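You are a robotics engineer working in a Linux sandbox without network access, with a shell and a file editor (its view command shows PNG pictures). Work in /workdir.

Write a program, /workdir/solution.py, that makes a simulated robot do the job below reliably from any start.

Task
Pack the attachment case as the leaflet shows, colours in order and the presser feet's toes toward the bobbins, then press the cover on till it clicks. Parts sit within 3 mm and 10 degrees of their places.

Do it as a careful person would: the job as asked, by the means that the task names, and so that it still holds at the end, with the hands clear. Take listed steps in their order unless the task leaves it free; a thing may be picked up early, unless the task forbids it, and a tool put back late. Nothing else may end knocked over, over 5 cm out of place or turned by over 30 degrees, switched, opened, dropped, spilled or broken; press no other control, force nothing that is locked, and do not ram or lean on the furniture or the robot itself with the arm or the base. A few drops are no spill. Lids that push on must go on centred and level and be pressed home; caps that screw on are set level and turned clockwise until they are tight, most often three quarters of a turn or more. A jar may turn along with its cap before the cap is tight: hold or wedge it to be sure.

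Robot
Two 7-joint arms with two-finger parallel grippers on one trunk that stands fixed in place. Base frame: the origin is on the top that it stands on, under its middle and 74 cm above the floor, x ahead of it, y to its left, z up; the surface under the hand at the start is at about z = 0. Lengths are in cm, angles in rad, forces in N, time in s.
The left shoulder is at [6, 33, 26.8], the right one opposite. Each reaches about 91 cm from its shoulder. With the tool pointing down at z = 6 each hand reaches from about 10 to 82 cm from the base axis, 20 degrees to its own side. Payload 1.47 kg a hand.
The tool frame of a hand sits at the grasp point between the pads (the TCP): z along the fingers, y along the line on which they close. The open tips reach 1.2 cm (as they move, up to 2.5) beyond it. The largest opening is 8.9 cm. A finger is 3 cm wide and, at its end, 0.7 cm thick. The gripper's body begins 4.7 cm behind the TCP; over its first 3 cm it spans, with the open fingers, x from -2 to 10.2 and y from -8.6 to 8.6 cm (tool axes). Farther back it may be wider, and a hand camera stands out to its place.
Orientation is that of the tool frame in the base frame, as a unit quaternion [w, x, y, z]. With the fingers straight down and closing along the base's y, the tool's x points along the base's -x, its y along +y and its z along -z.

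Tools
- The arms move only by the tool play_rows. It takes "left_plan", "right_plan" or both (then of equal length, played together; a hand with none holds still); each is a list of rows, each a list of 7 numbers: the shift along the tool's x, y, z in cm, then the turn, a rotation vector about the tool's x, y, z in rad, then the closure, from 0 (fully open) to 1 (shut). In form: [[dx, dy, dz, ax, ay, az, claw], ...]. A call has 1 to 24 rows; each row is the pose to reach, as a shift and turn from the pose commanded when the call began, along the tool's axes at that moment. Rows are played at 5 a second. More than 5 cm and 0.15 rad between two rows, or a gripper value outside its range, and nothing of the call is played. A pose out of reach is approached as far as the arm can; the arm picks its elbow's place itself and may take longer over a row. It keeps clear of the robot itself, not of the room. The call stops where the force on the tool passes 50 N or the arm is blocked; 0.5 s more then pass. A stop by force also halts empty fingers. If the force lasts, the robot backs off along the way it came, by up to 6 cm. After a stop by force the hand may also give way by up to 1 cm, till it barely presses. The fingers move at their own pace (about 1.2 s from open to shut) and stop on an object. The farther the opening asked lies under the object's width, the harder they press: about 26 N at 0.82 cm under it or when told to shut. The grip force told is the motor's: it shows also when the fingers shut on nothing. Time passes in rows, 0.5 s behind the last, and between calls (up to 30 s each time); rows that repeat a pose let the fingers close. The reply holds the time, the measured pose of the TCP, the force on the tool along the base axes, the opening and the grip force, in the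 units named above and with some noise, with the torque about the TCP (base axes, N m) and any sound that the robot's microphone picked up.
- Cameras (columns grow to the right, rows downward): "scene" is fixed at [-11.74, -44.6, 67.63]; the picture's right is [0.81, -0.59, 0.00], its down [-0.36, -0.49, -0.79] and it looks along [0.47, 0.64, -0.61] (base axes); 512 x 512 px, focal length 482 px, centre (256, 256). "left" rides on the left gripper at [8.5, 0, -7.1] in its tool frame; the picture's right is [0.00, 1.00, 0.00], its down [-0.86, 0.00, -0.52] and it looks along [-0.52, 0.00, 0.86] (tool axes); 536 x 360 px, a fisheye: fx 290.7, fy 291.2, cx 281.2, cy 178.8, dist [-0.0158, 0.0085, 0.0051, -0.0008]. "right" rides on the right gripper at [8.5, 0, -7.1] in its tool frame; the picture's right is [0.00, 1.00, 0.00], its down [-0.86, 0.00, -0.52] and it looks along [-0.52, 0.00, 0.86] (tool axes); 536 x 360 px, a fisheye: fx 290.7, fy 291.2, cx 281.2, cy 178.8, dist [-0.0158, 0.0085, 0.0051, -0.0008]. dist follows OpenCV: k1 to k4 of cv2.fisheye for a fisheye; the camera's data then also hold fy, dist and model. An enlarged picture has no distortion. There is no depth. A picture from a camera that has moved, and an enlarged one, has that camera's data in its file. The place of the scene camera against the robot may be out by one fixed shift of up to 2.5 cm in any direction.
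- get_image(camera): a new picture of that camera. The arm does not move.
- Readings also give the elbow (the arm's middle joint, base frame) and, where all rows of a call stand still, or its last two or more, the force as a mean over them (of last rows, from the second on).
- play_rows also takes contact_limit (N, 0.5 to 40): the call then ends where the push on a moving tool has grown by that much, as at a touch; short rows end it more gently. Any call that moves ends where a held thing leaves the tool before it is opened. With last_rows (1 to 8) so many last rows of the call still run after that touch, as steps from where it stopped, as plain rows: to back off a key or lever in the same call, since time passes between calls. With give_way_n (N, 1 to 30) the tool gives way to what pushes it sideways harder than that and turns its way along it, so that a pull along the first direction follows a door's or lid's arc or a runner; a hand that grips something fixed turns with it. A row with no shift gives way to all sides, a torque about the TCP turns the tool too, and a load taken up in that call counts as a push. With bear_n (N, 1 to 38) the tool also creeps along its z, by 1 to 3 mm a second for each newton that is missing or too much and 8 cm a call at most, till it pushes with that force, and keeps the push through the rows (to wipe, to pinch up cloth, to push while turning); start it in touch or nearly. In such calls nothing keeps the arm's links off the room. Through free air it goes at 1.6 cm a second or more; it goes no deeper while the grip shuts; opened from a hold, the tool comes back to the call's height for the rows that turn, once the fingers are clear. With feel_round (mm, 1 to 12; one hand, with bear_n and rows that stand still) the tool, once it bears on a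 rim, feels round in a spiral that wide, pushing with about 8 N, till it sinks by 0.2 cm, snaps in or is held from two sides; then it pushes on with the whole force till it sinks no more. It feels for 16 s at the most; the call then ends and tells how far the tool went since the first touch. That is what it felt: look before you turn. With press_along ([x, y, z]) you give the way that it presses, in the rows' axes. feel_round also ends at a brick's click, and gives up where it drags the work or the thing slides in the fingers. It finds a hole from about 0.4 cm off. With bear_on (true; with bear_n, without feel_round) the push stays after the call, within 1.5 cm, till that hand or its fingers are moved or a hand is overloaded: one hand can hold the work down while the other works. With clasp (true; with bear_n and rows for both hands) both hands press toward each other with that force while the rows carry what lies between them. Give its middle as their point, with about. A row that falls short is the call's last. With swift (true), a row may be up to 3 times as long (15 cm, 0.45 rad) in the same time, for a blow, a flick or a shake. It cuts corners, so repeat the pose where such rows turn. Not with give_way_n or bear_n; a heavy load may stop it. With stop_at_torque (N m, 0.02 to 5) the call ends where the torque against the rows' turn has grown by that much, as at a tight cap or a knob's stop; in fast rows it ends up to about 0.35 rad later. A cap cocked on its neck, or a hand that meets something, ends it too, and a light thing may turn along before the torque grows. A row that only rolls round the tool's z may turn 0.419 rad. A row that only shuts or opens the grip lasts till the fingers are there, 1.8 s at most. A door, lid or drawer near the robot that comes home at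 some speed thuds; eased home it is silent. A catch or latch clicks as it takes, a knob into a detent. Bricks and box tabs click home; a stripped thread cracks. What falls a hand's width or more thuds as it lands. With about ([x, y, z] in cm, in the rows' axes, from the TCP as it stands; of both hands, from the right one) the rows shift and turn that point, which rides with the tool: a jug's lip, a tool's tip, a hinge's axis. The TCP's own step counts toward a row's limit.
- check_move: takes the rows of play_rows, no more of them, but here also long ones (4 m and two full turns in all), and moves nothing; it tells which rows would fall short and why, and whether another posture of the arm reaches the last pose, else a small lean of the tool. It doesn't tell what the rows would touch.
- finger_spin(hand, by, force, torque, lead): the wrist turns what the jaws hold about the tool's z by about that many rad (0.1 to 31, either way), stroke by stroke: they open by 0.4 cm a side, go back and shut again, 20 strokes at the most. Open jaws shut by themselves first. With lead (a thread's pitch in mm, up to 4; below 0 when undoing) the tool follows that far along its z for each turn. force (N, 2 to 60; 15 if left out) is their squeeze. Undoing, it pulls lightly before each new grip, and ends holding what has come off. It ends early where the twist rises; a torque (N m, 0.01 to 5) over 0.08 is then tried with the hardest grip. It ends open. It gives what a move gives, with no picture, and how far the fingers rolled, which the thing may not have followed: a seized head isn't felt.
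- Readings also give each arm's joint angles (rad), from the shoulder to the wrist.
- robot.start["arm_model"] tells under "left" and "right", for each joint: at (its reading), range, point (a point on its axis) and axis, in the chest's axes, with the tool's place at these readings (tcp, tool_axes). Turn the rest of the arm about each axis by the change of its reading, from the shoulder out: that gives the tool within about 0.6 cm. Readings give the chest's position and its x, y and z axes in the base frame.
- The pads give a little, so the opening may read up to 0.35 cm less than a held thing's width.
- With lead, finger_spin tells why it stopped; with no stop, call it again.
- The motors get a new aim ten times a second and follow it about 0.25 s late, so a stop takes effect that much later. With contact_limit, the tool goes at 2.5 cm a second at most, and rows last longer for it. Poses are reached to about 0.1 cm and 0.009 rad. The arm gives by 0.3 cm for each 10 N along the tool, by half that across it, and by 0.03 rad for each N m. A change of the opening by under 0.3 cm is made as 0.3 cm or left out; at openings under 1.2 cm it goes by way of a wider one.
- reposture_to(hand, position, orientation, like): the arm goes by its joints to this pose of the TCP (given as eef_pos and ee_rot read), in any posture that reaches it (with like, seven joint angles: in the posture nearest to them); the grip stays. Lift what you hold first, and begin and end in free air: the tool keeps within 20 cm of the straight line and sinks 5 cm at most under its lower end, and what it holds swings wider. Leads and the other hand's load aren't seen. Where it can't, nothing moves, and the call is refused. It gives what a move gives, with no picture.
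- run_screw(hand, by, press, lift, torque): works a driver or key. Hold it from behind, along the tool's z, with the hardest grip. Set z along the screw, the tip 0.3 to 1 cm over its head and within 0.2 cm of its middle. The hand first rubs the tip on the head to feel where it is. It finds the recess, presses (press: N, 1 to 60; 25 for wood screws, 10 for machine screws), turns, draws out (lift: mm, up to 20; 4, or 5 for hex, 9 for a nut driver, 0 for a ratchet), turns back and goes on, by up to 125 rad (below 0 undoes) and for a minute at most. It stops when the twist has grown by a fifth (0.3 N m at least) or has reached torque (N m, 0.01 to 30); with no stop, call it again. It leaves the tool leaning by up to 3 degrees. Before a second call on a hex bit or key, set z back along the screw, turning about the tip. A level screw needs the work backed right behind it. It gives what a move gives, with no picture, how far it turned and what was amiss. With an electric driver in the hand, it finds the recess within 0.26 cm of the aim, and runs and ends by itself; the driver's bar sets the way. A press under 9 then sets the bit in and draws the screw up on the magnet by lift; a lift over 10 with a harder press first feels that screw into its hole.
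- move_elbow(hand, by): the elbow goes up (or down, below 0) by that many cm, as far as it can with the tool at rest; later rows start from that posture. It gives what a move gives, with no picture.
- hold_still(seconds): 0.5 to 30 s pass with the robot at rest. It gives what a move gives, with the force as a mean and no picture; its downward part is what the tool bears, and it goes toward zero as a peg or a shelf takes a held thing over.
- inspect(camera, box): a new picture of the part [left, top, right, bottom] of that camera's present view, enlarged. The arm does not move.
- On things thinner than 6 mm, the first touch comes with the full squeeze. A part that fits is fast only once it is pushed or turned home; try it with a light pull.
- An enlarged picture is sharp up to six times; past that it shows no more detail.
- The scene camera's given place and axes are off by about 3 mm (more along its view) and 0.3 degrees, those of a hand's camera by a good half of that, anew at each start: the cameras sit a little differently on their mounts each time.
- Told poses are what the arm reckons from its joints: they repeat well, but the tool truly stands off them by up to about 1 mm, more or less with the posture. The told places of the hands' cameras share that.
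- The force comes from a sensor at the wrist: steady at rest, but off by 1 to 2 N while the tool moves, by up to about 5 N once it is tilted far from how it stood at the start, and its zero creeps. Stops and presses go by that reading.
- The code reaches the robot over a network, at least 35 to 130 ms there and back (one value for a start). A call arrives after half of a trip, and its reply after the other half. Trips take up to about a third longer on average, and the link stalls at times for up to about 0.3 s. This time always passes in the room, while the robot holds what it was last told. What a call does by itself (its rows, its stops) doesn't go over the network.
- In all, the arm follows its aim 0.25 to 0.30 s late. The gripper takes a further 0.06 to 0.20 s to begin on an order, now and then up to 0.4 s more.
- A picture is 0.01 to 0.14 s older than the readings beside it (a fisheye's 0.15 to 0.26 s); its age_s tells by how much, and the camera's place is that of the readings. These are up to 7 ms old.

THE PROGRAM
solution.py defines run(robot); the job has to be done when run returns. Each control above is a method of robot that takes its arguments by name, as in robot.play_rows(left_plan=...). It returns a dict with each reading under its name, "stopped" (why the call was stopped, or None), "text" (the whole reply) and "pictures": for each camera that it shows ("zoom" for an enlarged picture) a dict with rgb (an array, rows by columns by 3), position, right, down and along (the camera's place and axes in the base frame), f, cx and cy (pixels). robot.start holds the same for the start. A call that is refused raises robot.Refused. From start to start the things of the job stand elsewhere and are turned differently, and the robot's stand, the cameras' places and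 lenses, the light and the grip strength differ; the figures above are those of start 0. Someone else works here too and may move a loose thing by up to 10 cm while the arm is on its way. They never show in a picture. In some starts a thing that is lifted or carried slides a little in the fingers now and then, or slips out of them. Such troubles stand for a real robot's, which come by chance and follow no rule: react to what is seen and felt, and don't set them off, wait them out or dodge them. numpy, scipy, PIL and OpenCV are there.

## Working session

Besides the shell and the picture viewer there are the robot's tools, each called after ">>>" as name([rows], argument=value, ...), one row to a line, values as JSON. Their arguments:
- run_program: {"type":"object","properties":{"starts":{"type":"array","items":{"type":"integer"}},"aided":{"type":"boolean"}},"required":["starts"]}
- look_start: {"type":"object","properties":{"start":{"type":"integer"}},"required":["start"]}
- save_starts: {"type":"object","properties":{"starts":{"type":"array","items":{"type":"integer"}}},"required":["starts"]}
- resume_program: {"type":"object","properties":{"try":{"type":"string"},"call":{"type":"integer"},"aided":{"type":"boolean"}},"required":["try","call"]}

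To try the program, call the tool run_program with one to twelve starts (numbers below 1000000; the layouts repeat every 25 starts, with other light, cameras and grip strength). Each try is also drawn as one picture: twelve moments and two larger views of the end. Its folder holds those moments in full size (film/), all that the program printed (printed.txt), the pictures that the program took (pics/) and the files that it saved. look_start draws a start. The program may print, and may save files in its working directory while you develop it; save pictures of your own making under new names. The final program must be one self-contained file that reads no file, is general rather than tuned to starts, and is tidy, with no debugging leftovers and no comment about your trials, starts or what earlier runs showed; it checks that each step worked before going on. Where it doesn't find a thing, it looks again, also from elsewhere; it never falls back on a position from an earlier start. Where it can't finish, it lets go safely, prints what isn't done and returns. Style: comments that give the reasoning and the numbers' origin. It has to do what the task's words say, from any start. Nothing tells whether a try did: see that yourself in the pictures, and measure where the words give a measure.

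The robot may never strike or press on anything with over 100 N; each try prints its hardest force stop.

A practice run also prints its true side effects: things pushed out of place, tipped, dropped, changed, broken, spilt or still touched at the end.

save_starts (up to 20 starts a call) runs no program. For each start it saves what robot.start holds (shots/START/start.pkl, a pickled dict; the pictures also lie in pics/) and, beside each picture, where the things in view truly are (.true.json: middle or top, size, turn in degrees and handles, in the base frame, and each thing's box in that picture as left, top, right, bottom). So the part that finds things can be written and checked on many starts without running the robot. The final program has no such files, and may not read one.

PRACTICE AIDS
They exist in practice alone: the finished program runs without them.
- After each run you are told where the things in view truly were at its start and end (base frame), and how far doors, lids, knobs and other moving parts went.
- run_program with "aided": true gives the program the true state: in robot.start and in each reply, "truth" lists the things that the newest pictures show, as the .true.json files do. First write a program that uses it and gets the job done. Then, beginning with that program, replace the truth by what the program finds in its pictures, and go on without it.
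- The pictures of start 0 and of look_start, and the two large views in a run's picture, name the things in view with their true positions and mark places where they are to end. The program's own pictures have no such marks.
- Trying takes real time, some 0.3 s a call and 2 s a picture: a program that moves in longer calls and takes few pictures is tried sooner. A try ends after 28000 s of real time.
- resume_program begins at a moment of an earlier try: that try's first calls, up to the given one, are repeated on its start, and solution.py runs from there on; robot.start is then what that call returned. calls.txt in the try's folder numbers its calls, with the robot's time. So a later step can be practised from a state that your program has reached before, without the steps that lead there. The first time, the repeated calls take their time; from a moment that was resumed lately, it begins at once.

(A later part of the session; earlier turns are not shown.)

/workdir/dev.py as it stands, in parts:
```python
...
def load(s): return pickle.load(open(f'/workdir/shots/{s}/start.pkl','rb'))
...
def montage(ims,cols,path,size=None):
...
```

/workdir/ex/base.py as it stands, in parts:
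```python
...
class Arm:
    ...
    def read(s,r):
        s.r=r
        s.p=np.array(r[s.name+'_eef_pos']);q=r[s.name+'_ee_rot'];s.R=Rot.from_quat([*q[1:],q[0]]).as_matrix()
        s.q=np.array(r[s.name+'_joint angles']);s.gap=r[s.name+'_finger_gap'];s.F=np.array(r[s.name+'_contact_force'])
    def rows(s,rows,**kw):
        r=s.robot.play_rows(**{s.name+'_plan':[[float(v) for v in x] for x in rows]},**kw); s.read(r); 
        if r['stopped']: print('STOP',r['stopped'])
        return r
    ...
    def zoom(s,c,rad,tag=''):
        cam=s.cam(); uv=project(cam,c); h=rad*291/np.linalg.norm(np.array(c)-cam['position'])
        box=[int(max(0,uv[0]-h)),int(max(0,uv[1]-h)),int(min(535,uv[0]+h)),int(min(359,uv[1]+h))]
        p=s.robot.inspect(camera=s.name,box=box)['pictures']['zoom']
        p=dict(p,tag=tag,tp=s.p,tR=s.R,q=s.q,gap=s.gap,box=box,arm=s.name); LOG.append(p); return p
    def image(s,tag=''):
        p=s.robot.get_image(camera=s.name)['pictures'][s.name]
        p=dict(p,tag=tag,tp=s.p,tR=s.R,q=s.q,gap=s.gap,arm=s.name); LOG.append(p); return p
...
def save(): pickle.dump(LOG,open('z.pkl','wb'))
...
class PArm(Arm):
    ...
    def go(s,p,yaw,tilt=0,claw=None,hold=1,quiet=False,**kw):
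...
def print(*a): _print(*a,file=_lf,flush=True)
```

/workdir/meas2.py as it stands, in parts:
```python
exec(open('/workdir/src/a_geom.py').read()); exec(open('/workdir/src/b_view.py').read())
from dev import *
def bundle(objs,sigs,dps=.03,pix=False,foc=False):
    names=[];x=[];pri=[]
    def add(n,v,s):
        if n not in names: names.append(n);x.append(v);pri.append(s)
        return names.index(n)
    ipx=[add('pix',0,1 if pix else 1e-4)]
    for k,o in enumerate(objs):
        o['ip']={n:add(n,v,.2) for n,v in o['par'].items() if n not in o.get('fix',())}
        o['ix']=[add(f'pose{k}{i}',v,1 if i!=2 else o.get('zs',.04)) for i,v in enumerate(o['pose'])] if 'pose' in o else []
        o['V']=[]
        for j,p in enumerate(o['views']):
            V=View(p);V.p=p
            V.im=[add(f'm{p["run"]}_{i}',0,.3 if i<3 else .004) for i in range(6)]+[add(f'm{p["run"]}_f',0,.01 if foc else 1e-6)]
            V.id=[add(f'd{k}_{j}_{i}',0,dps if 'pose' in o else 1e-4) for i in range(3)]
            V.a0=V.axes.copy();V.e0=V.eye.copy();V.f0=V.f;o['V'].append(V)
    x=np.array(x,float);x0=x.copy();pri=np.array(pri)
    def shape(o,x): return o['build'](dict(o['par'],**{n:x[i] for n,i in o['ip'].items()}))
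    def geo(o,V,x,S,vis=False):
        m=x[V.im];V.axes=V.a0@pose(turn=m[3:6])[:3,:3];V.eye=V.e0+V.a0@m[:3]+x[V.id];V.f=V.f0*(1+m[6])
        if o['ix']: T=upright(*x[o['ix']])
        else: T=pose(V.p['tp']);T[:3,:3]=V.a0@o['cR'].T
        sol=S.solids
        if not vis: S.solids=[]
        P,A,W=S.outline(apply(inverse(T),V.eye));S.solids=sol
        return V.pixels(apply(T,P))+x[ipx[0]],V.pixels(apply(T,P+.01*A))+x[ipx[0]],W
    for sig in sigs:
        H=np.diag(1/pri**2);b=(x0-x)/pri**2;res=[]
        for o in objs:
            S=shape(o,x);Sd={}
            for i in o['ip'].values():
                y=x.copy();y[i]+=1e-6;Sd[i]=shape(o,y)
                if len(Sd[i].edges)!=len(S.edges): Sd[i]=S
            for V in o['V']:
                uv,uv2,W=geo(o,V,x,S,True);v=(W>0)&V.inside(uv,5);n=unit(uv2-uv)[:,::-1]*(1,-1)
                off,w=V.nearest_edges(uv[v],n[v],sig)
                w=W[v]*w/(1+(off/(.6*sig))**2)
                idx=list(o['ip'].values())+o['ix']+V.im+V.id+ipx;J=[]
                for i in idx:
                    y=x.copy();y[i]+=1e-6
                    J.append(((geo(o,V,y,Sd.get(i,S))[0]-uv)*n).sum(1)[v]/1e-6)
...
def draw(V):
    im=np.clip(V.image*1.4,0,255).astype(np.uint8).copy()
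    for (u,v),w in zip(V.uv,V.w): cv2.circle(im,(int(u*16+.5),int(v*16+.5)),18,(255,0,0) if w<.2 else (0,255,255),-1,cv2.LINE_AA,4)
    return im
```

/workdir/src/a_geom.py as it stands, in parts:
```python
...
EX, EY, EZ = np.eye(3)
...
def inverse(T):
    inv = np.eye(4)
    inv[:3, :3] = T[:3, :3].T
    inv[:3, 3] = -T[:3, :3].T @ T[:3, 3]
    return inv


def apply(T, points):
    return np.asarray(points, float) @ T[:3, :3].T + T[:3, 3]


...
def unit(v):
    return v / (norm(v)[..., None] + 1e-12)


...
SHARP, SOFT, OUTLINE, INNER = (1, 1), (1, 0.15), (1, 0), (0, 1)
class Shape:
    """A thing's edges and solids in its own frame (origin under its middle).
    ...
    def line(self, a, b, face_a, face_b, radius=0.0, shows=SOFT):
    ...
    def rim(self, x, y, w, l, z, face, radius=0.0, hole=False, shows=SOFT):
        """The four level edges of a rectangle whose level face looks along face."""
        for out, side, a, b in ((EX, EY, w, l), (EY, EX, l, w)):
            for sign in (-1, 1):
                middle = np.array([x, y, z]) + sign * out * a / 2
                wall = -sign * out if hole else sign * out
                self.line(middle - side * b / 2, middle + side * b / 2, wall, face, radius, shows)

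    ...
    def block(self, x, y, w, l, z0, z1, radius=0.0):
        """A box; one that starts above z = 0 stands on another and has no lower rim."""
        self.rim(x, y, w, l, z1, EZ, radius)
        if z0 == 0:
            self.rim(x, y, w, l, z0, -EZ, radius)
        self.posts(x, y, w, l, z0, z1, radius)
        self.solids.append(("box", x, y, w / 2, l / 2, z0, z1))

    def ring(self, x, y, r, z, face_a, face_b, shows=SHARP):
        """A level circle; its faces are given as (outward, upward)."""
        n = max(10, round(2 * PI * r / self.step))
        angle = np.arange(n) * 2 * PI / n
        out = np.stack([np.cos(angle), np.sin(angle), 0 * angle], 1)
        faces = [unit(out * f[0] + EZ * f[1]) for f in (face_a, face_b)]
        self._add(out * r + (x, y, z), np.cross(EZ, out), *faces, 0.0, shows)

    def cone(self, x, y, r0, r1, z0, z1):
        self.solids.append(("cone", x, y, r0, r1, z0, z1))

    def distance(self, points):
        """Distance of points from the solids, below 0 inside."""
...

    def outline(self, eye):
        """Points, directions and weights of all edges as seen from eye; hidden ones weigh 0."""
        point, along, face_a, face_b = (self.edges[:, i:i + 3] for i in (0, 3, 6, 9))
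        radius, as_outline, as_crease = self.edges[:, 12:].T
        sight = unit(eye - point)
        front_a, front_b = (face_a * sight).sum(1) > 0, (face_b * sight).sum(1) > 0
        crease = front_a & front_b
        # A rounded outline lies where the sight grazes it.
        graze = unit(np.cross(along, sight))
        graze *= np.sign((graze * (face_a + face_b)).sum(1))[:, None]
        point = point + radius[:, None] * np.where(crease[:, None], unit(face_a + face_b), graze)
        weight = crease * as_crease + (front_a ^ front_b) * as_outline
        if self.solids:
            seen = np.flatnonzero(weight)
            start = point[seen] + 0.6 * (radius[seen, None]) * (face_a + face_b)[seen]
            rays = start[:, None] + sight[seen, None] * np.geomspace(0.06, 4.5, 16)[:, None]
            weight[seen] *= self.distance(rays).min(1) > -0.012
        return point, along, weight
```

View /workdir/v/a.png

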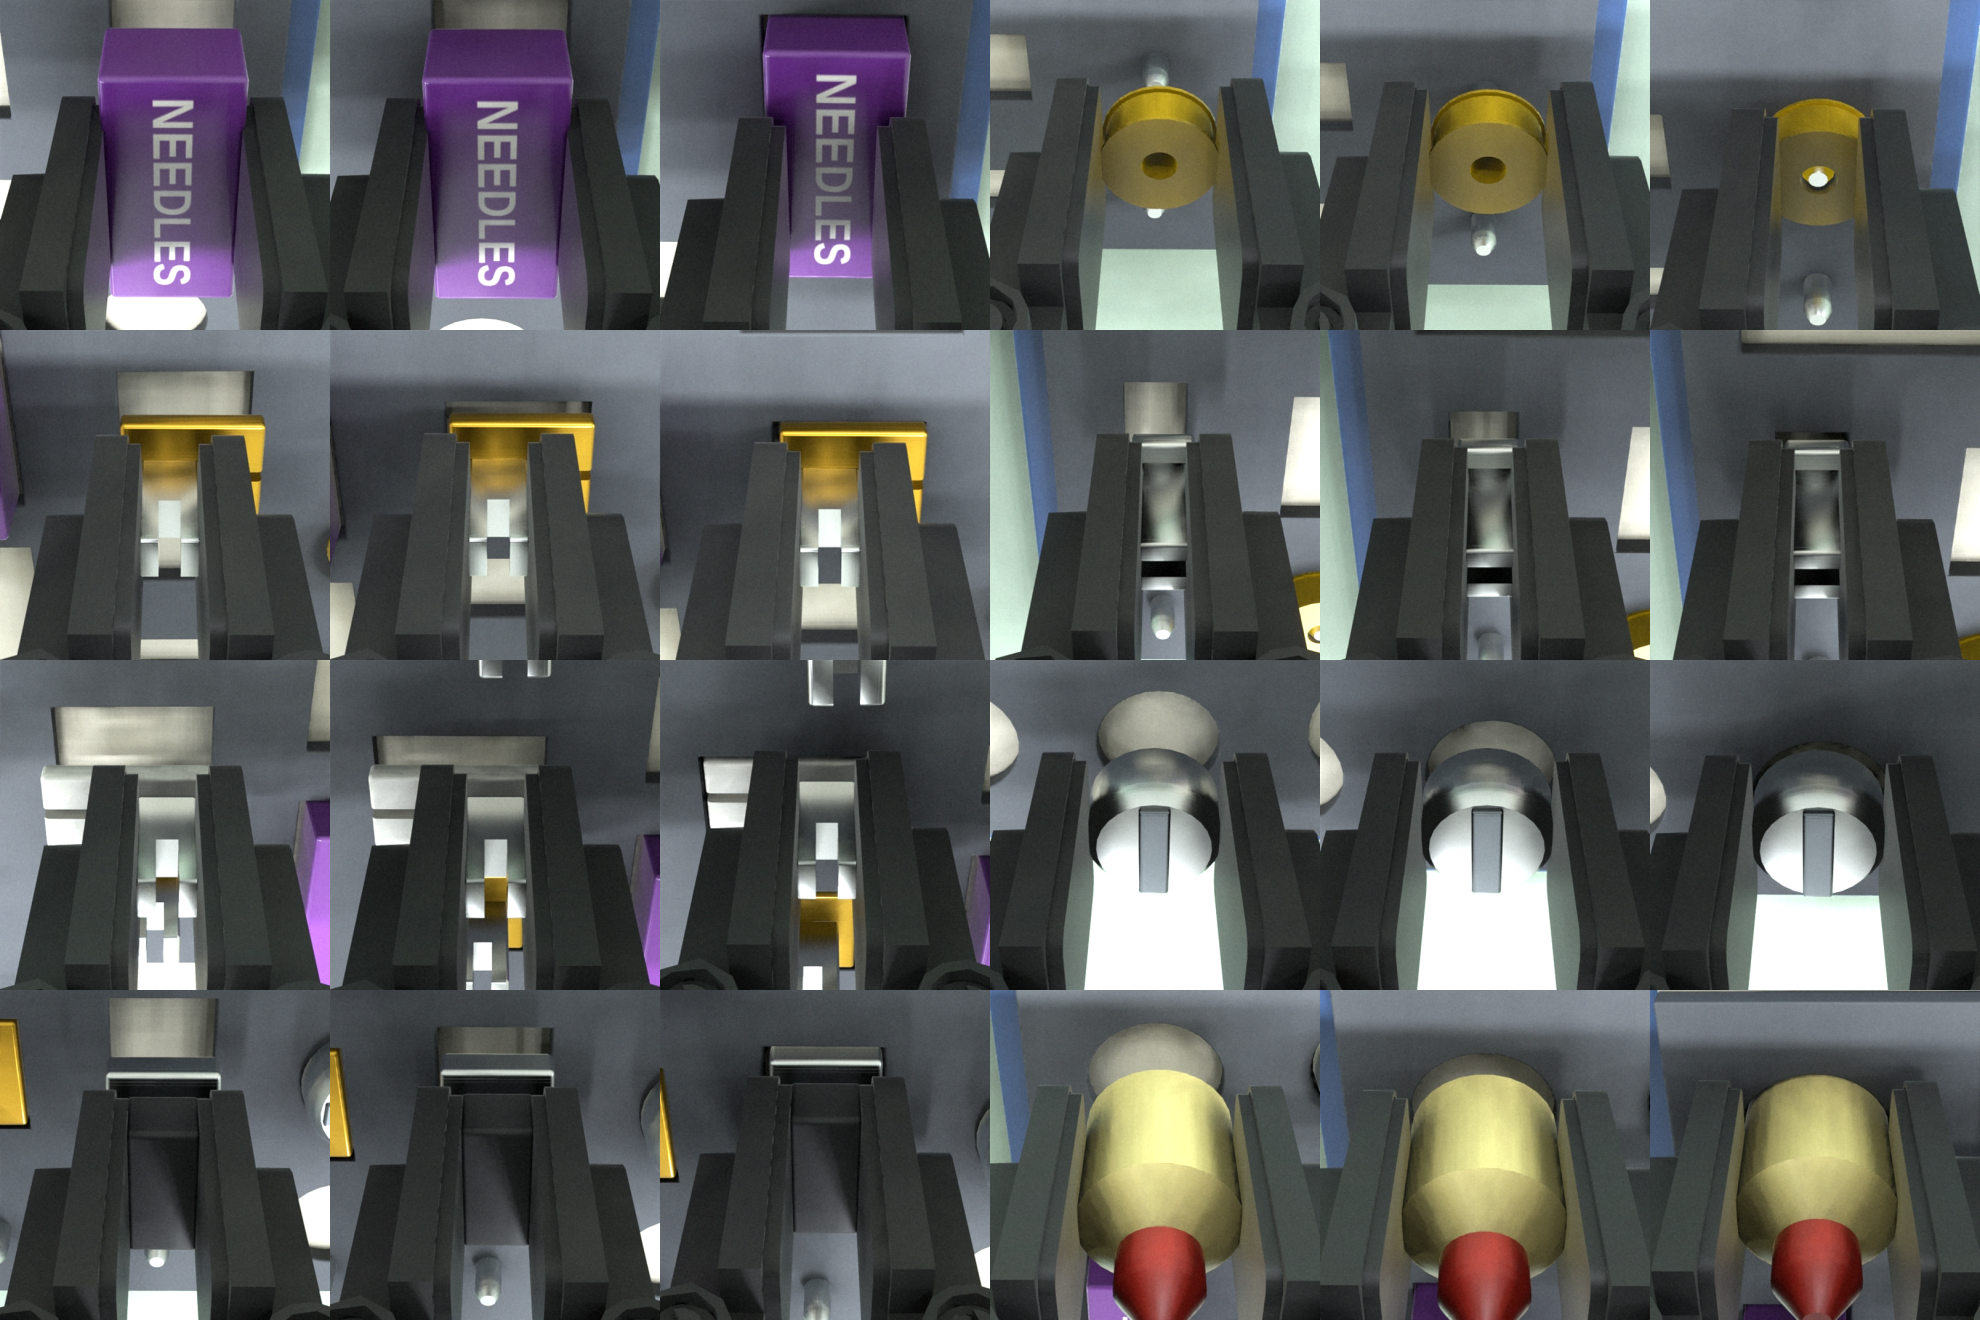

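```bash
cd /workdir; python -c "
from dev import *
o=pickle.load(open('runs/010_start0/z.pkl','rb'))
sel=[p for p in o if p['tag'].split()[-1] in('pre',)]
montage([np.clip(p['rgb']*1.3,0,255).astype(np.uint8)[40:500,40:500] for p in sel],4,'v/a.png')
D=pickle.load(open('v/parts.pkl','rb'));print(list(D))
"
```

```text
[('plastic bobbin', 20), ('zip foot', 20), ('needle pack', 20), ('oil bottle', 20), ('bobbin case', 8), ('seam guide', 8), ('bobbin case', 11), ('gliding foot', 11), ('hemming foot', 11)]
```

View /workdir/v/a.png

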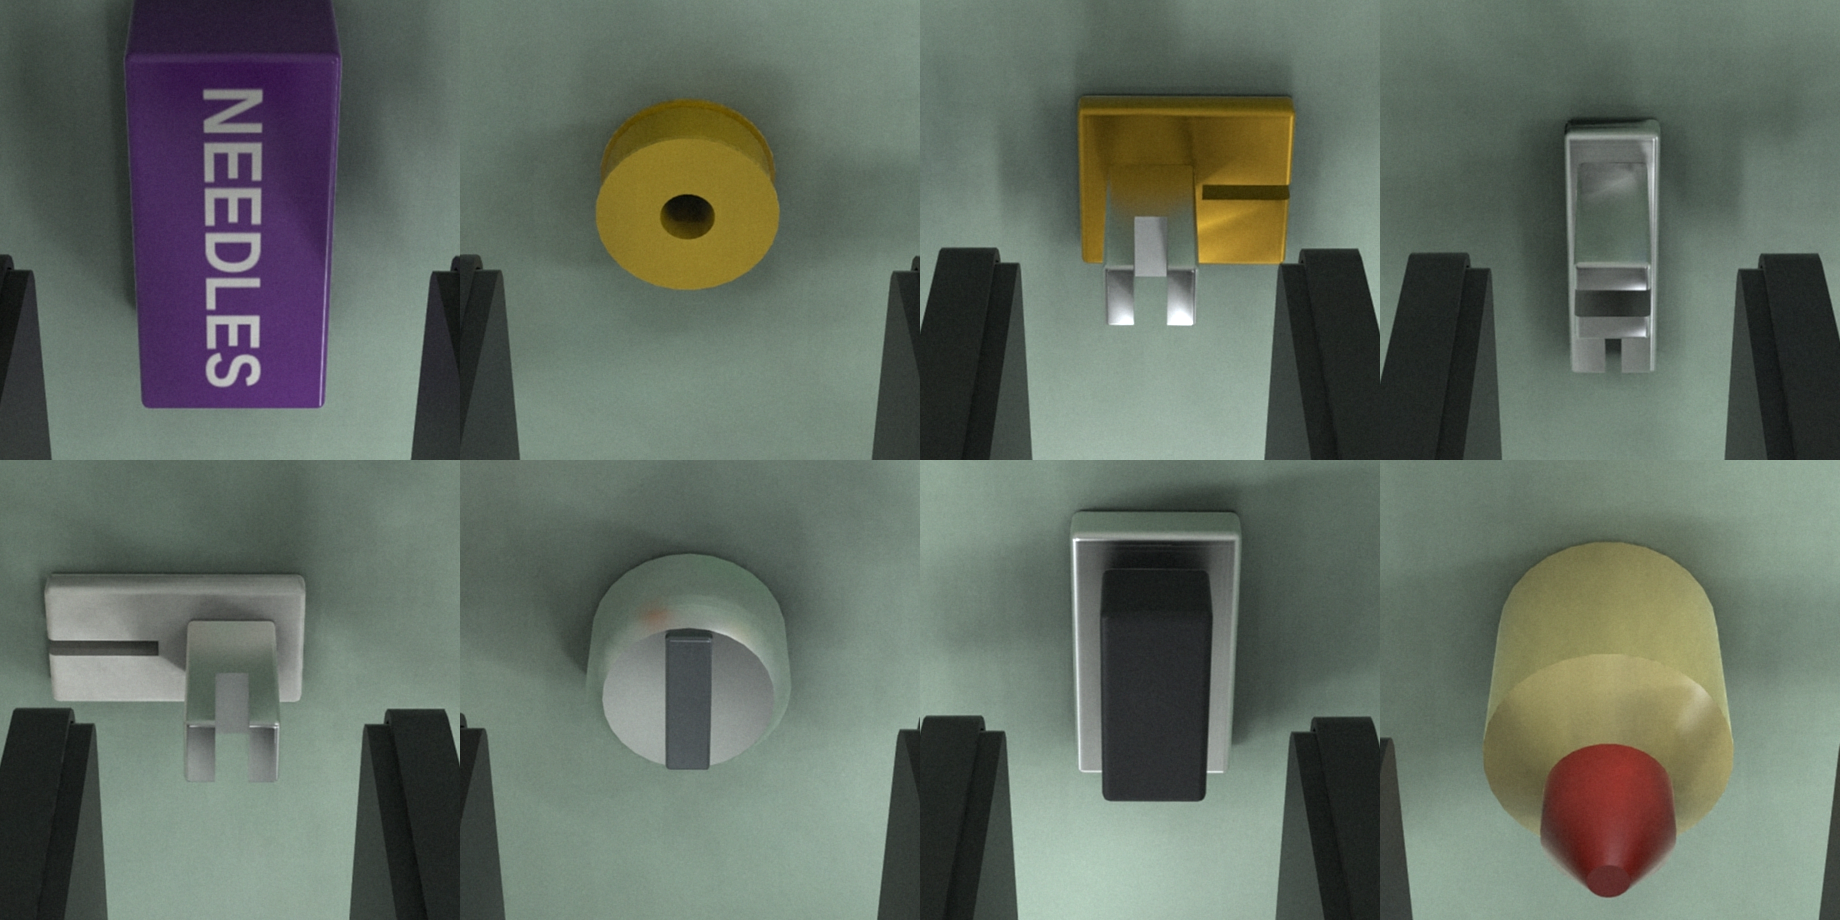

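```bash
cd /workdir; python - <<'E'
s=open('src/a_geom.py').read()
s=s.replace('''        weight = crease * as_crease + (front_a ^ front_b) * as_outline
        if self.solids:
            seen = np.flatnonzero(weight)
            start = point[seen] + 0.6 * (radius[seen, None]) * (face_a + face_b)[seen]
            rays = start[:, None] + sight[seen, None] * np.geomspace(0.06, 4.5, 16)[:, None]
            weight[seen] *= self.distance(rays).min(1) > -0.012
        return point, along, weight
''','''        weight = crease * as_crease + (front_a ^ front_b) * as_outline
        # The solids have sharp corners, so sight lines start from just outside them.
        start = point + 0.6 * radius[:, None] * (face_a + face_b)
        for flank, way, shows in self._flanks(eye):
            point, start, along = np.vstack([point, flank]), np.vstack([start, flank]), np.vstack([along, way])
            weight = np.append(weight, np.full(len(flank), shows))
        if self.solids and hidden:
            seen = np.flatnonzero(weight)
            weight[seen] *= ~self.blocks(start[seen], eye, 0.012)
        return point, along, weight

    def _flanks(self, eye):
        """The two straight outlines of each cone: where the sight is tangent to it."""
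        for kind, x, y, r0, r1, z0, z1 in self.solids:
            if kind == "cone":
                t = np.linspace(0.1, 0.9, max(2, round((z1 - z0) / self.step)))[:, None]
                cosine = (r0 + (r1 - r0) * (eye[2] - z0) / (z1 - z0)) / (np.hypot(eye[0] - x, eye[1] - y) + 1e-9)
                for side in (-1, 1):
                    angle = np.arctan2(eye[1] - y, eye[0] - x) + side * np.arccos(np.clip(cosine, -1, 1))
                    out = np.array([np.cos(angle), np.sin(angle), 0])
                    a, b = out * r0 + (x, y, z0), out * r1 + (x, y, z1)
                    yield a + t * (b - a), np.tile(unit(b - a), (len(t), 1)), float(abs(cosine) < 0.9)

    def blocks(self, points, eye, depth):
        """Whether the sight from each point to the eye runs deeper than depth through a solid."""
        rays = points[:, None] + unit(eye - points)[:, None] * np.geomspace(0.06, 4.5, 16)[:, None]
        return self.distance(rays).min(1) < -depth
''')
s=s.replace("def outline(self, eye):","def outline(self, eye, hidden=True):")
open('src/a_geom.py','w').write(s)
s=open('meas2.py').read()
s=s.replace('''        sol=S.solids
        if not vis: S.solids=[]
        P,A,W=S.outline(apply(inverse(T),V.eye));S.solids=sol
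''','''        P,A,W=S.outline(apply(inverse(T),V.eye),vis)
''').replace("if len(Sd[i].edges)!=len(S.edges): Sd[i]=S","if len(Sd[i].outline(np.array([3,4,20.]),False)[0])!=len(S.outline(np.array([3,4,20.]),False)[0]): Sd[i]=S")
open('meas2.py','w').write(s)
E
cat > m_parts2.py <<'E'
from meas2 import *
import sys
D=pickle.load(open('v/parts.pkl','rb'))
ST=.101
def foot(n,w,l):
    def b(q):
        S=Shape(ST);t,sw,sl,ys=q['t'],q['sw'],q[n+'sl'],q[n+'ys']
        sx,sy,h,gw,fz=q['sx'],q['sy'],q['h'],q['fg'],q['fz']
        S.block(0,0,w,l,0,t,q[n+'r'])
        S.block(0,ys,sx,sy,t,h,q['sr'])
        S.solids.pop();S.solids.append(('box',0,ys,sx/2,sy/2,t,fz))
        S.rim(0,ys,sx,gw,fz,EZ,shows=SHARP)
        S.line((-sw/2,-l/2+sl,t),(sw/2,-l/2+sl,t),-EY,EZ,shows=SHARP)
        for s in(-1,1):
            S.line((s*sw/2,-l/2,t),(s*sw/2,-l/2+sl,t),-s*EX,EZ,shows=SHARP)
            S.line((-sx/2,ys+s*gw/2,h),(sx/2,ys+s*gw/2,h),-s*EY,EZ,shows=SHARP)
            S.solids.append(('box',0,ys+s*(sy+gw)/4,sx/2,(sy-gw)/4,fz,h))
            for i in(-1,1): S.line((i*sx/2,ys+s*gw/2,fz),(i*sx/2,ys+s*gw/2,h),-s*EY,i*EX,shows=SHARP)
        return S
    return b
fp=dict(t=.4,sw=.21,sx=.8,sy=1.0,h=2.4,fg=.38,fz=1.5,sr=.06)
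def seam(q):
    S=Shape(ST);S.block(0,0,1.9,3.4,0,q['gt'],q['gr']);S.block(0,0,q['gbw'],q['gbl'],q['gt'],q['gbh'],q['gbr']);S.rim(0,0,q['gbw'],q['gbl'],q['gt'],-EZ,q['gbr']);return S
def bob(q):
    S=Shape(ST);S.ring(0,0,q['br'],q['bz'],(1,0),(0,1));S.ring(0,0,q['br0'],q['bz0'],(1,0),(0,-1),OUTLINE);S.ring(0,0,q['hr'],q['bz'],(-1,0),(0,1));S.cone(0,0,q['bt'],q['bt'],0,q['bz']);return S
def bc(q):
    S=Shape(ST);S.ring(0,0,q['cr1'],q['cz'],(1,.6),(0,1));S.ring(0,0,q['cr'],0,(1,0),(0,-1));S.ring(0,0,q['cr'],q['cz0'],(1,0),(1,.6),OUTLINE)
    S.cone(0,0,q['cr'],q['cr'],0,q['cz0']);S.cone(0,0,q['cr'],q['cr1'],q['cz0'],q['cz']);S.block(0,0,q['lw'],q['ll'],q['cz'],q['lz'],q['lr']);return S
def pack(q):
    S=Shape(ST);S.block(0,0,q['nw'],q['nl'],0,q['nz'],q['nr']);return S
def oil(q):
    S=Shape(ST);P=[(q['or'],0),(q['or'],q['oz']),(q['kr'],q['kz']),(q['kr2'],q['kz2']),(q['tr'],q['tz'])]
    N=[(0,-1)]+[(b[1]-a[1],a[0]-b[0]) for a,b in zip(P,P[1:])]+[(0,1)]
    for i,p in enumerate(P): S.ring(0,0,*p,N[i],N[i+1],[SHARP,SHARP,INNER,OUTLINE,SHARP][i])
    for a,b in zip(P,P[1:]): S.cone(0,0,a[0],b[0],a[1],b[1])
    return S
M={'zip foot':(foot('z',1.1,3.6),dict(fp,zsl=1.58,zys=.98,zr=.08)),
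'gliding foot':(foot('l',1.6,3.0),dict(fp,lsl=1.28,lys=.65,lr_=0,lr=.08)),
'hemming foot':(foot('h',2.2,2.5),dict(fp,hsl=1.02,hys=.39,hr_=0,hr=.08)),
'seam guide':(seam,dict(gt=.5,gr=.1,gbw=1.2,gbl=2.6,gbh=1.6,gbr=.1)),
'plastic bobbin':(lambda q:bob({k[1:]:v for k,v in q.items()}),dict(Bbr=1.05,Bbr0=1.05,Bbz0=0,Bbz=.9,Bhr=.31,Bbt=1.0)),
'bobbin case':(lambda q:bc({k[1:]:v for k,v in q.items()}),dict(Ccr=1.15,Ccr1=.95,Ccz=1.28,Ccz0=.95,Clw=1.8,Cll=.5,Clz=1.4,Clr=.02)),
'needle pack':(pack,dict(nw=4.8,nl=2.2,nz=1.5,nr=.1)),
'oil bottle':(oil,{'or':1.3,'oz':2.3,'kr':.65,'kz':2.9,'kr2':.62,'kz2':3.5,'tr':.2,'tz':4.15})}
objs=[]
for (n,s),v in D.items():
    for p in v: p['run']=s
    t=v[0]['truth']; objs.append(dict(build=M[n][0],par=M[n][1],views=v,pose=[*t['centre'][:2],0,np.radians(t['yaw'])],fix=['nw','nl','Bbr','Ccr','or','sx','sy']))
r=bundle(objs,sigs=(20,16,14,12,10,8,8,6,6,4,4,3,3,2,2,2,1.5,1.5))
ims=[draw(o['V'][i])[40:500,40:500] for o in objs for i in (1,2)]
montage(ims,6,'v/a.png',(320,320))
E
time python m_parts2.py
```

```text
res [0.24 0.3  0.29 0.29 0.32 0.37 0.41 0.44 0.37 0.46 0.48 0.55 1.06 0.36
 0.57 0.8  0.46 0.44 0.29 0.39 0.38 0.36 0.25 0.18 1.11 0.48 0.52 0.52
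 0.49 0.49 0.53 0.58 0.48 0.6  0.56 0.43 0.62 0.44 0.47 0.43 0.52 0.45
 0.5  0.49 0.52 0.52 0.48 0.42 0.56 0.52 0.51 0.63 0.41 0.51]
pix=0.000; Bbr0=1.039; Bbz0=-0.032; Bbz=0.887; Bhr=0.312; Bbt=1.043; pose00=41.342; pose01=-21.165; pose02=-0.002; pose03=1.675; t=0.437; sw=0.212; h=2.440; fg=0.353; fz=1.537; sr=0.053; zsl=1.592; zys=0.948; zr=0.116; pose10=38.887; pose11=-12.675; pose12=-0.059; pose13=-0.010; nz=1.485; nr=0.056; pose20=26.067; pose21=-13.789; pose22=-0.086; pose23=-2.633; oz=2.312; kr=0.648; kz=2.905; kr2=0.651; kz2=3.508; tr=0.200; tz=4.120; pose30=32.832; pose31=-8.833; pose32=0.073; pose33=0.559; Ccr1=0.950; Ccz=1.266; Ccz0=0.297; Clw=1.794; Cll=0.496; Clz=1.326; Clr=-0.051; pose40=45.963; pose41=-7.073; pose42=0.016; pose43=1.962; gt=0.058; gr=-0.260; gbw=1.199; gbl=2.598; gbh=1.387; gbr=0.094; pose50=43.034; pose51=-17.192; pose52=0.070; pose53=2.086; pose60=38.965; pose61=-12.862; pose62=0.088; pose63=-2.021; lsl=1.289; lys=0.649; lr_=0.000; lr=0.066; pose70=39.631; pose71=-18.226; pose72=-0.036; pose73=2.064; hsl=1.038; hys=0.397; hr_=0.000; hr=0.109; pose80=26.405; pose81=-9.167; pose82=-0.045; pose83=-1.177
m20_0=0.0026; m20_1=0.1176; m20_2=-0.0535; m20_3=0.0046; m20_4=-0.0025; m20_5=-0.0015; m20_f=0.0000; m8_0=-0.0944; m8_1=-0.1533; m8_2=0.4602; m8_3=0.0052; m8_4=0.0041; m8_5=0.0007; m8_f=0.0000; m11_0=0.0443; m11_1=0.1471; m11_2=-0.6733; m11_3=0.0014; m11_4=-0.0007; m11_5=-0.0015; m11_f=-0.0000
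dp rms 0.01949839749628477
real	0m10.673s
user	0m10.491s
sys	0m0.348s
```

View /workdir/v/a.png

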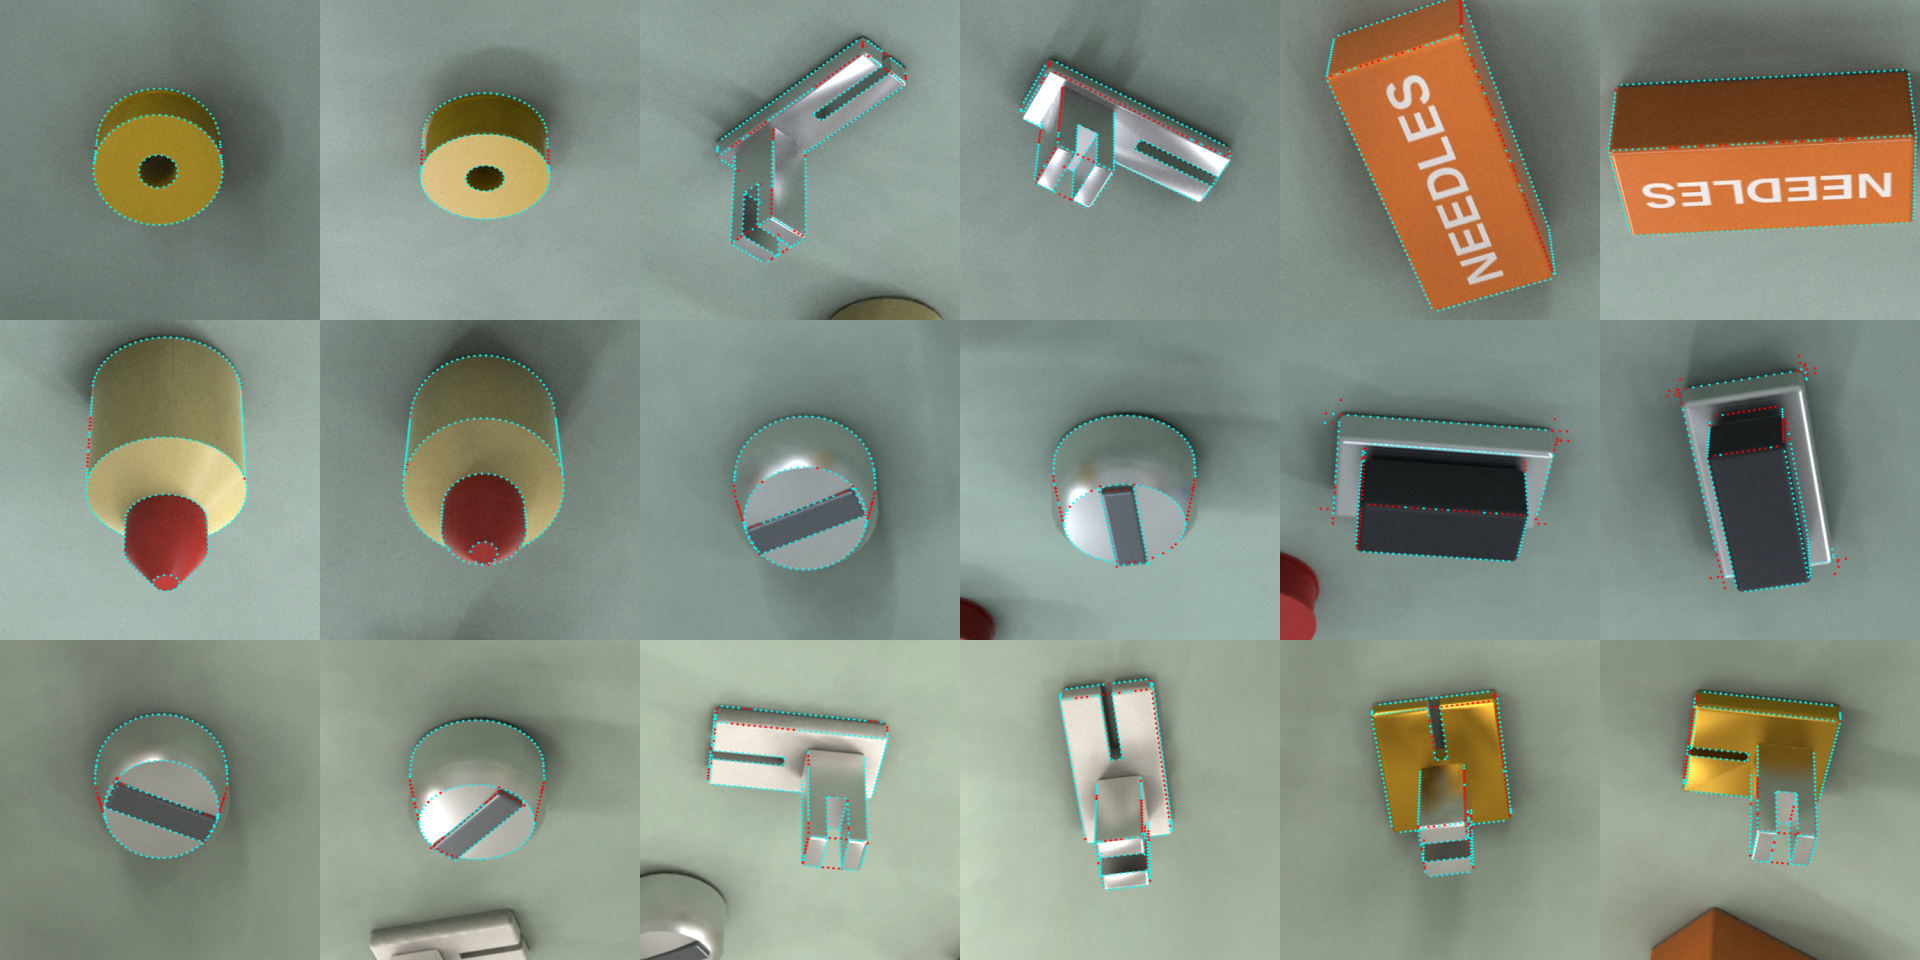

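```bash
cd /workdir; python - <<'E'
s=open('meas2.py').read()
s=s.replace("def bundle(objs,sigs,dps=.03,pix=False,foc=False):","def bundle(objs,sigs,dps=.03,pix=False,foc=False,ps=.2,hold=0):")
s=s.replace("add(n,v,.2)","add(n,v,ps)").replace(".3 if i<3 else .004",".5 if i<3 else .004")
s=s.replace("    for sig in sigs:\n        H=np.diag(1/pri**2);b=(x0-x)/pri**2;res=[]","    for it,sig in enumerate(sigs):\n        pr=pri.copy()\n        if it<hold: pr[[i for o in objs for i in o['ip'].values()]]=1e-5\n        H=np.diag(1/pr**2);b=(x0-x)/pr**2;res=[]")
open('meas2.py','w').write(s)
s=open('m_parts2.py').read()
s=s.replace("sigs=(20,16,14,12,10,8,8,6,6,4,4,3,3,2,2,2,1.5,1.5))","sigs=(20,16,14,12,10,8,8,6,6,4,4,3,3,3,3,3,2,2,2,1.5,1.5,1.5),ps=.02,hold=12)")
s=s.replace("lr_=0,","").replace("hr_=0,","").replace("fg=.38","fg=.35").replace("zys=.98","zys=.95").replace("hys=.39","hys=.4").replace("'tz':4.15","'tz':4.12").replace("'kr2':.62","'kr2':.65").replace("nr=.1","nr=.08")
s=s.replace("ims=[draw(o['V'][i])[40:500,40:500] for o in objs for i in (1,2)]\nmontage(ims,6,'v/a.png',(320,320))","ims=[draw(objs[k]['V'][i])[60:480,60:480] for k in (4,5,6) for i in (0,1,2,4)]\nmontage(ims,4,'v/a.png')")
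open('m_parts2.py','w').write(s)
E
time python m_parts2.py
```

```text
res [0.22 0.31 0.3  0.31 0.33 0.39 0.43 0.39 0.38 0.43 0.51 0.56 0.85 0.34
 0.61 0.82 0.44 0.39 0.29 0.37 0.37 0.35 0.25 0.16 0.26 0.41 0.44 0.47
 0.4  0.4  0.47 0.38 0.39 0.41 0.34 0.42 0.23 0.38 0.34 0.42 0.38 0.41
 0.42 0.37 0.48 0.41 0.42 0.41 0.55 0.54 0.49 0.63 0.33 0.51]
pix=0.000; Bbr0=1.039; Bbz0=-0.011; Bbz=0.906; Bhr=0.312; Bbt=1.039; pose00=41.342; pose01=-21.165; pose02=-0.019; pose03=1.675; t=0.409; sw=0.211; h=2.414; fg=0.353; fz=1.508; sr=0.055; zsl=1.591; zys=0.948; zr=0.088; pose10=38.888; pose11=-12.677; pose12=-0.042; pose13=-0.009; nz=1.495; nr=0.068; pose20=26.067; pose21=-13.790; pose22=-0.080; pose23=-2.633; oz=2.307; kr=0.648; kz=2.899; kr2=0.651; kz2=3.502; tr=0.201; tz=4.114; pose30=32.833; pose31=-8.832; pose32=0.073; pose33=0.559; Ccr1=0.949; Ccz=1.260; Ccz0=0.959; Clw=1.799; Cll=0.504; Clz=1.381; Clr=0.044; pose40=45.968; pose41=-7.071; pose42=0.066; pose43=1.963; gt=0.564; gr=0.086; gbw=1.198; gbl=2.601; gbh=1.599; gbr=0.114; pose50=43.046; pose51=-17.192; pose52=-0.045; pose53=2.086; pose60=38.963; pose61=-12.863; pose62=0.079; pose63=-2.021; lsl=1.290; lys=0.649; lr=0.080; pose70=39.624; pose71=-18.223; pose72=-0.008; pose73=2.063; hsl=1.039; hys=0.398; hr=0.092; pose80=26.403; pose81=-9.167; pose82=-0.038; pose83=-1.177
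m20_0=-0.0018; m20_1=0.0953; m20_2=-0.0440; m20_3=0.0033; m20_4=-0.0023; m20_5=-0.0020; m20_f=0.0000; m8_0=-0.0872; m8_1=-0.1400; m8_2=0.4581; m8_3=0.0038; m8_4=0.0037; m8_5=0.0004; m8_f=-0.0000; m11_0=0.0421; m11_1=0.1257; m11_2=-0.6290; m11_3=0.0006; m11_4=-0.0005; m11_5=-0.0015; m11_f=-0.0000
dp rms 0.01664660617688961
real	0m12.309s
user	0m12.145s
sys	0m0.364s
```

View /workdir/v/a.png

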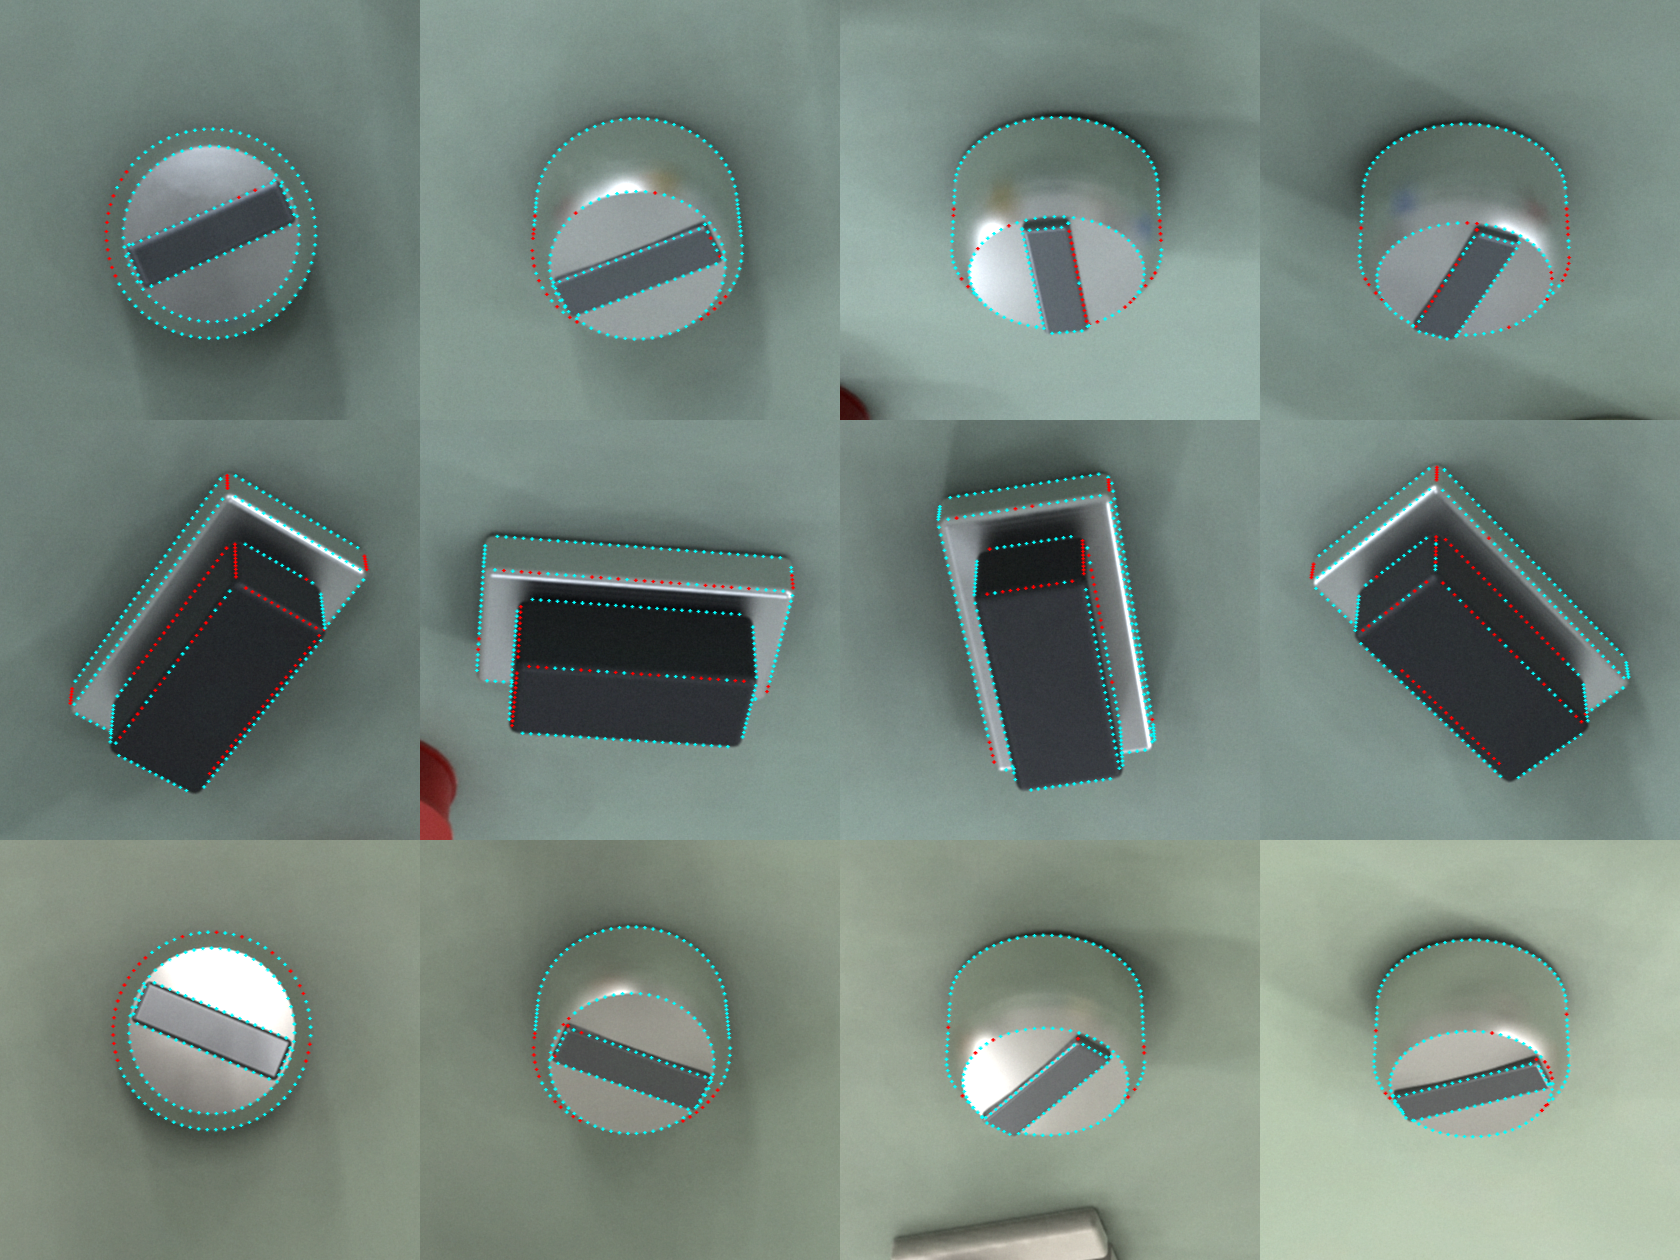

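```bash
cd /workdir; cat > ex/e7.py <<'E'
def tip(gap):
    y=3.5465-(8.89-gap)/2
    return 1.24+np.sqrt(5.5**2-y*y)-4.204
def claw(g): return float(np.clip(1-g/8.9,0,1))
def fine(A,p,yaw):
    A.go(np.array(p)+[0,0,.5],yaw+.03,quiet=True,hold=0); A.go(p,yaw,quiet=True,hold=2)
def probe(A,depth,lim=2.5):
    n=int(depth/.1)
    r=A.rows([[0,0,.1*k,0,0,0,A.claw] for k in range(1,n+1)],contact_limit=lim)
    return r
def run(robot):
    A=PArm(robot,'left')
    case=np.array([35.95,23.42,0]);c=np.array([37.54,55.51,0]);a=-1.640+np.pi;b=np.pi/2
    A.go([38,30,30],1.0)
    A.go(c+[0,0,18],a,claw=claw(4))
    A.zoom(c+[0,0,6],5,'cover pre')
    zt=5.45+tip(1.6)
    fine(A,c+[0,0,zt],a)
    r=A.rows([[0,0,0,0,0,0,claw(.8)]]*3);A.claw=claw(.8);print('gap',A.gap,r['left_grip_force'],A.F)
    A.zoom(c+[0,0,6],5,'cover grip')
    A.go(c+[0,0,zt+6.5],a);print(A.F)
    A.go(case+[0,0,zt+6.5],b)
    fine(A,case+[0,0,zt+6],b);A.image('fish');A.zoom(case+[0,0,12],5,'cover high');A.zoom(case+[0,0,1.5],14,'cover wide')
    fine(A,case+[0,0,zt+2.2],b);A.image('fish');A.zoom(case+[0,0,8],5,'cover low');A.zoom(case+[0,0,1.5],14,'cover wide')
    for ax,o in ((0,.3),(0,.15),(0,.08),(1,.3),(1,.15),(1,.08),(0,-.15),(1,-.15),(0,0)):
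        p=case+[0,0,zt+2.1];p[ax]+=o
        fine(A,p,b);r=probe(A,1.5);print(ax,o,'z',round(A.p[2]-zt,2),np.round(A.p-case,2),A.F,r['left_ft_torque'],A.gap)
        if o: A.go(A.p+[0,0,1],b,quiet=True)
    A.zoom(case+[0,0,1.5],14,'cover touch')
    for lim in (8,15,22,30,38):
        r=probe(A,2.4,lim);print(lim,'z',round(A.p[2]-zt,2),A.F,r['text'][:900]);print(list(r))
        if 'click' in r['text']:break
    A.zoom(case+[0,0,1.5],14,'cover pressed');A.zoom(case+[0,0,7],5,'cover pressed')
    A.claw=claw(4);A.rows([[0,0,0,0,0,0,A.claw]]*2)
    A.go(A.p+[0,0,8],b);A.zoom(case+[0,0,1.5],14,'cover after')
    save()
E
cat ex/base.py ex/e7.py > solution.py
```

```text
(no output)
```

>>> run_program(starts=[0], aided=true)

```text
start 0: the program ran to its end; ended at 87 s after 65 calls; force stops 0; side effects: none; picture: runs/011_start0/film.png
truly, at the start (base frame, cm): plastic bobbin middle [36.2, -18.1, 0.5], turned 48.0 degrees; plastic bobbin middle [29.9, 2.7, 0.5], turned 133.0 degrees; plastic bobbin middle [46.7, 11.9, 0.5], turned -155.0 degrees; plastic bobbin middle [24.0, 1.7, 0.5], turned 100.0 degrees; bobbin case middle [44.3, 5.8, 0.7], turned 122.0 degrees; bobbin case middle [47.4, -13.8, 0.7], turned -128.0 degrees; zip foot middle [17.0, 4.8, 1.2], turned -97.0 degrees; gliding foot middle [46.0, -2.3, 1.2], turned 130.0 degrees; hemming foot middle [24.0, -2.8, 1.2], turned 7.0 degrees; needle pack middle [51.3, 2.5, 0.8], turned -14.0 degrees; needle pack middle [38.4, 3.2, 0.8], turned 155.0 degrees; oil bottle middle [40.4, -5.6, 2.1], turned -32.0 degrees; seam guide middle [58.2, -9.1, 0.8], turned -10.0 degrees; clear cover middle [37.6, 55.6, 3.5], turned -94.0 degrees; attachment case middle [36.0, 23.5, 1.3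], turned -90.0 degrees; case leaflet middle [62.3, 29.6, 13.3], turned -90.0 degrees
truly, at the end (base frame, cm): plastic bobbin middle [36.2, -18.1, 0.5], turned 48.0 degrees; plastic bobbin middle [29.9, 2.7, 0.5], turned 133.0 degrees; plastic bobbin middle [46.7, 11.9, 0.5], turned -155.0 degrees; plastic bobbin middle [24.0, 1.7, 0.5], turned 100.0 degrees; bobbin case middle [44.3, 5.8, 0.7], turned 122.0 degrees; bobbin case middle [47.4, -13.8, 0.7], turned -128.0 degrees; zip foot middle [17.0, 4.8, 1.2], turned -97.0 degrees; gliding foot middle [46.0, -2.3, 1.2], turned 130.0 degrees; hemming foot middle [24.0, -2.8, 1.2], turned 7.0 degrees; needle pack middle [51.3, 2.5, 0.8], turned -14.0 degrees; needle pack middle [38.4, 3.2, 0.8], turned 155.0 degrees; oil bottle middle [40.4, -5.6, 2.1], turned -32.0 degrees; seam guide middle [58.2, -9.1, 0.8], turned -10.0 degrees; clear cover middle [35.8, 23.5, 4.5], turned -90.0 degrees; attachment case middle [35.8, 23.5, 1.3], turned -90.0 degrees; case leaflet middle [62.3, 29.6, 13.3], turned -90.0 degrees
```

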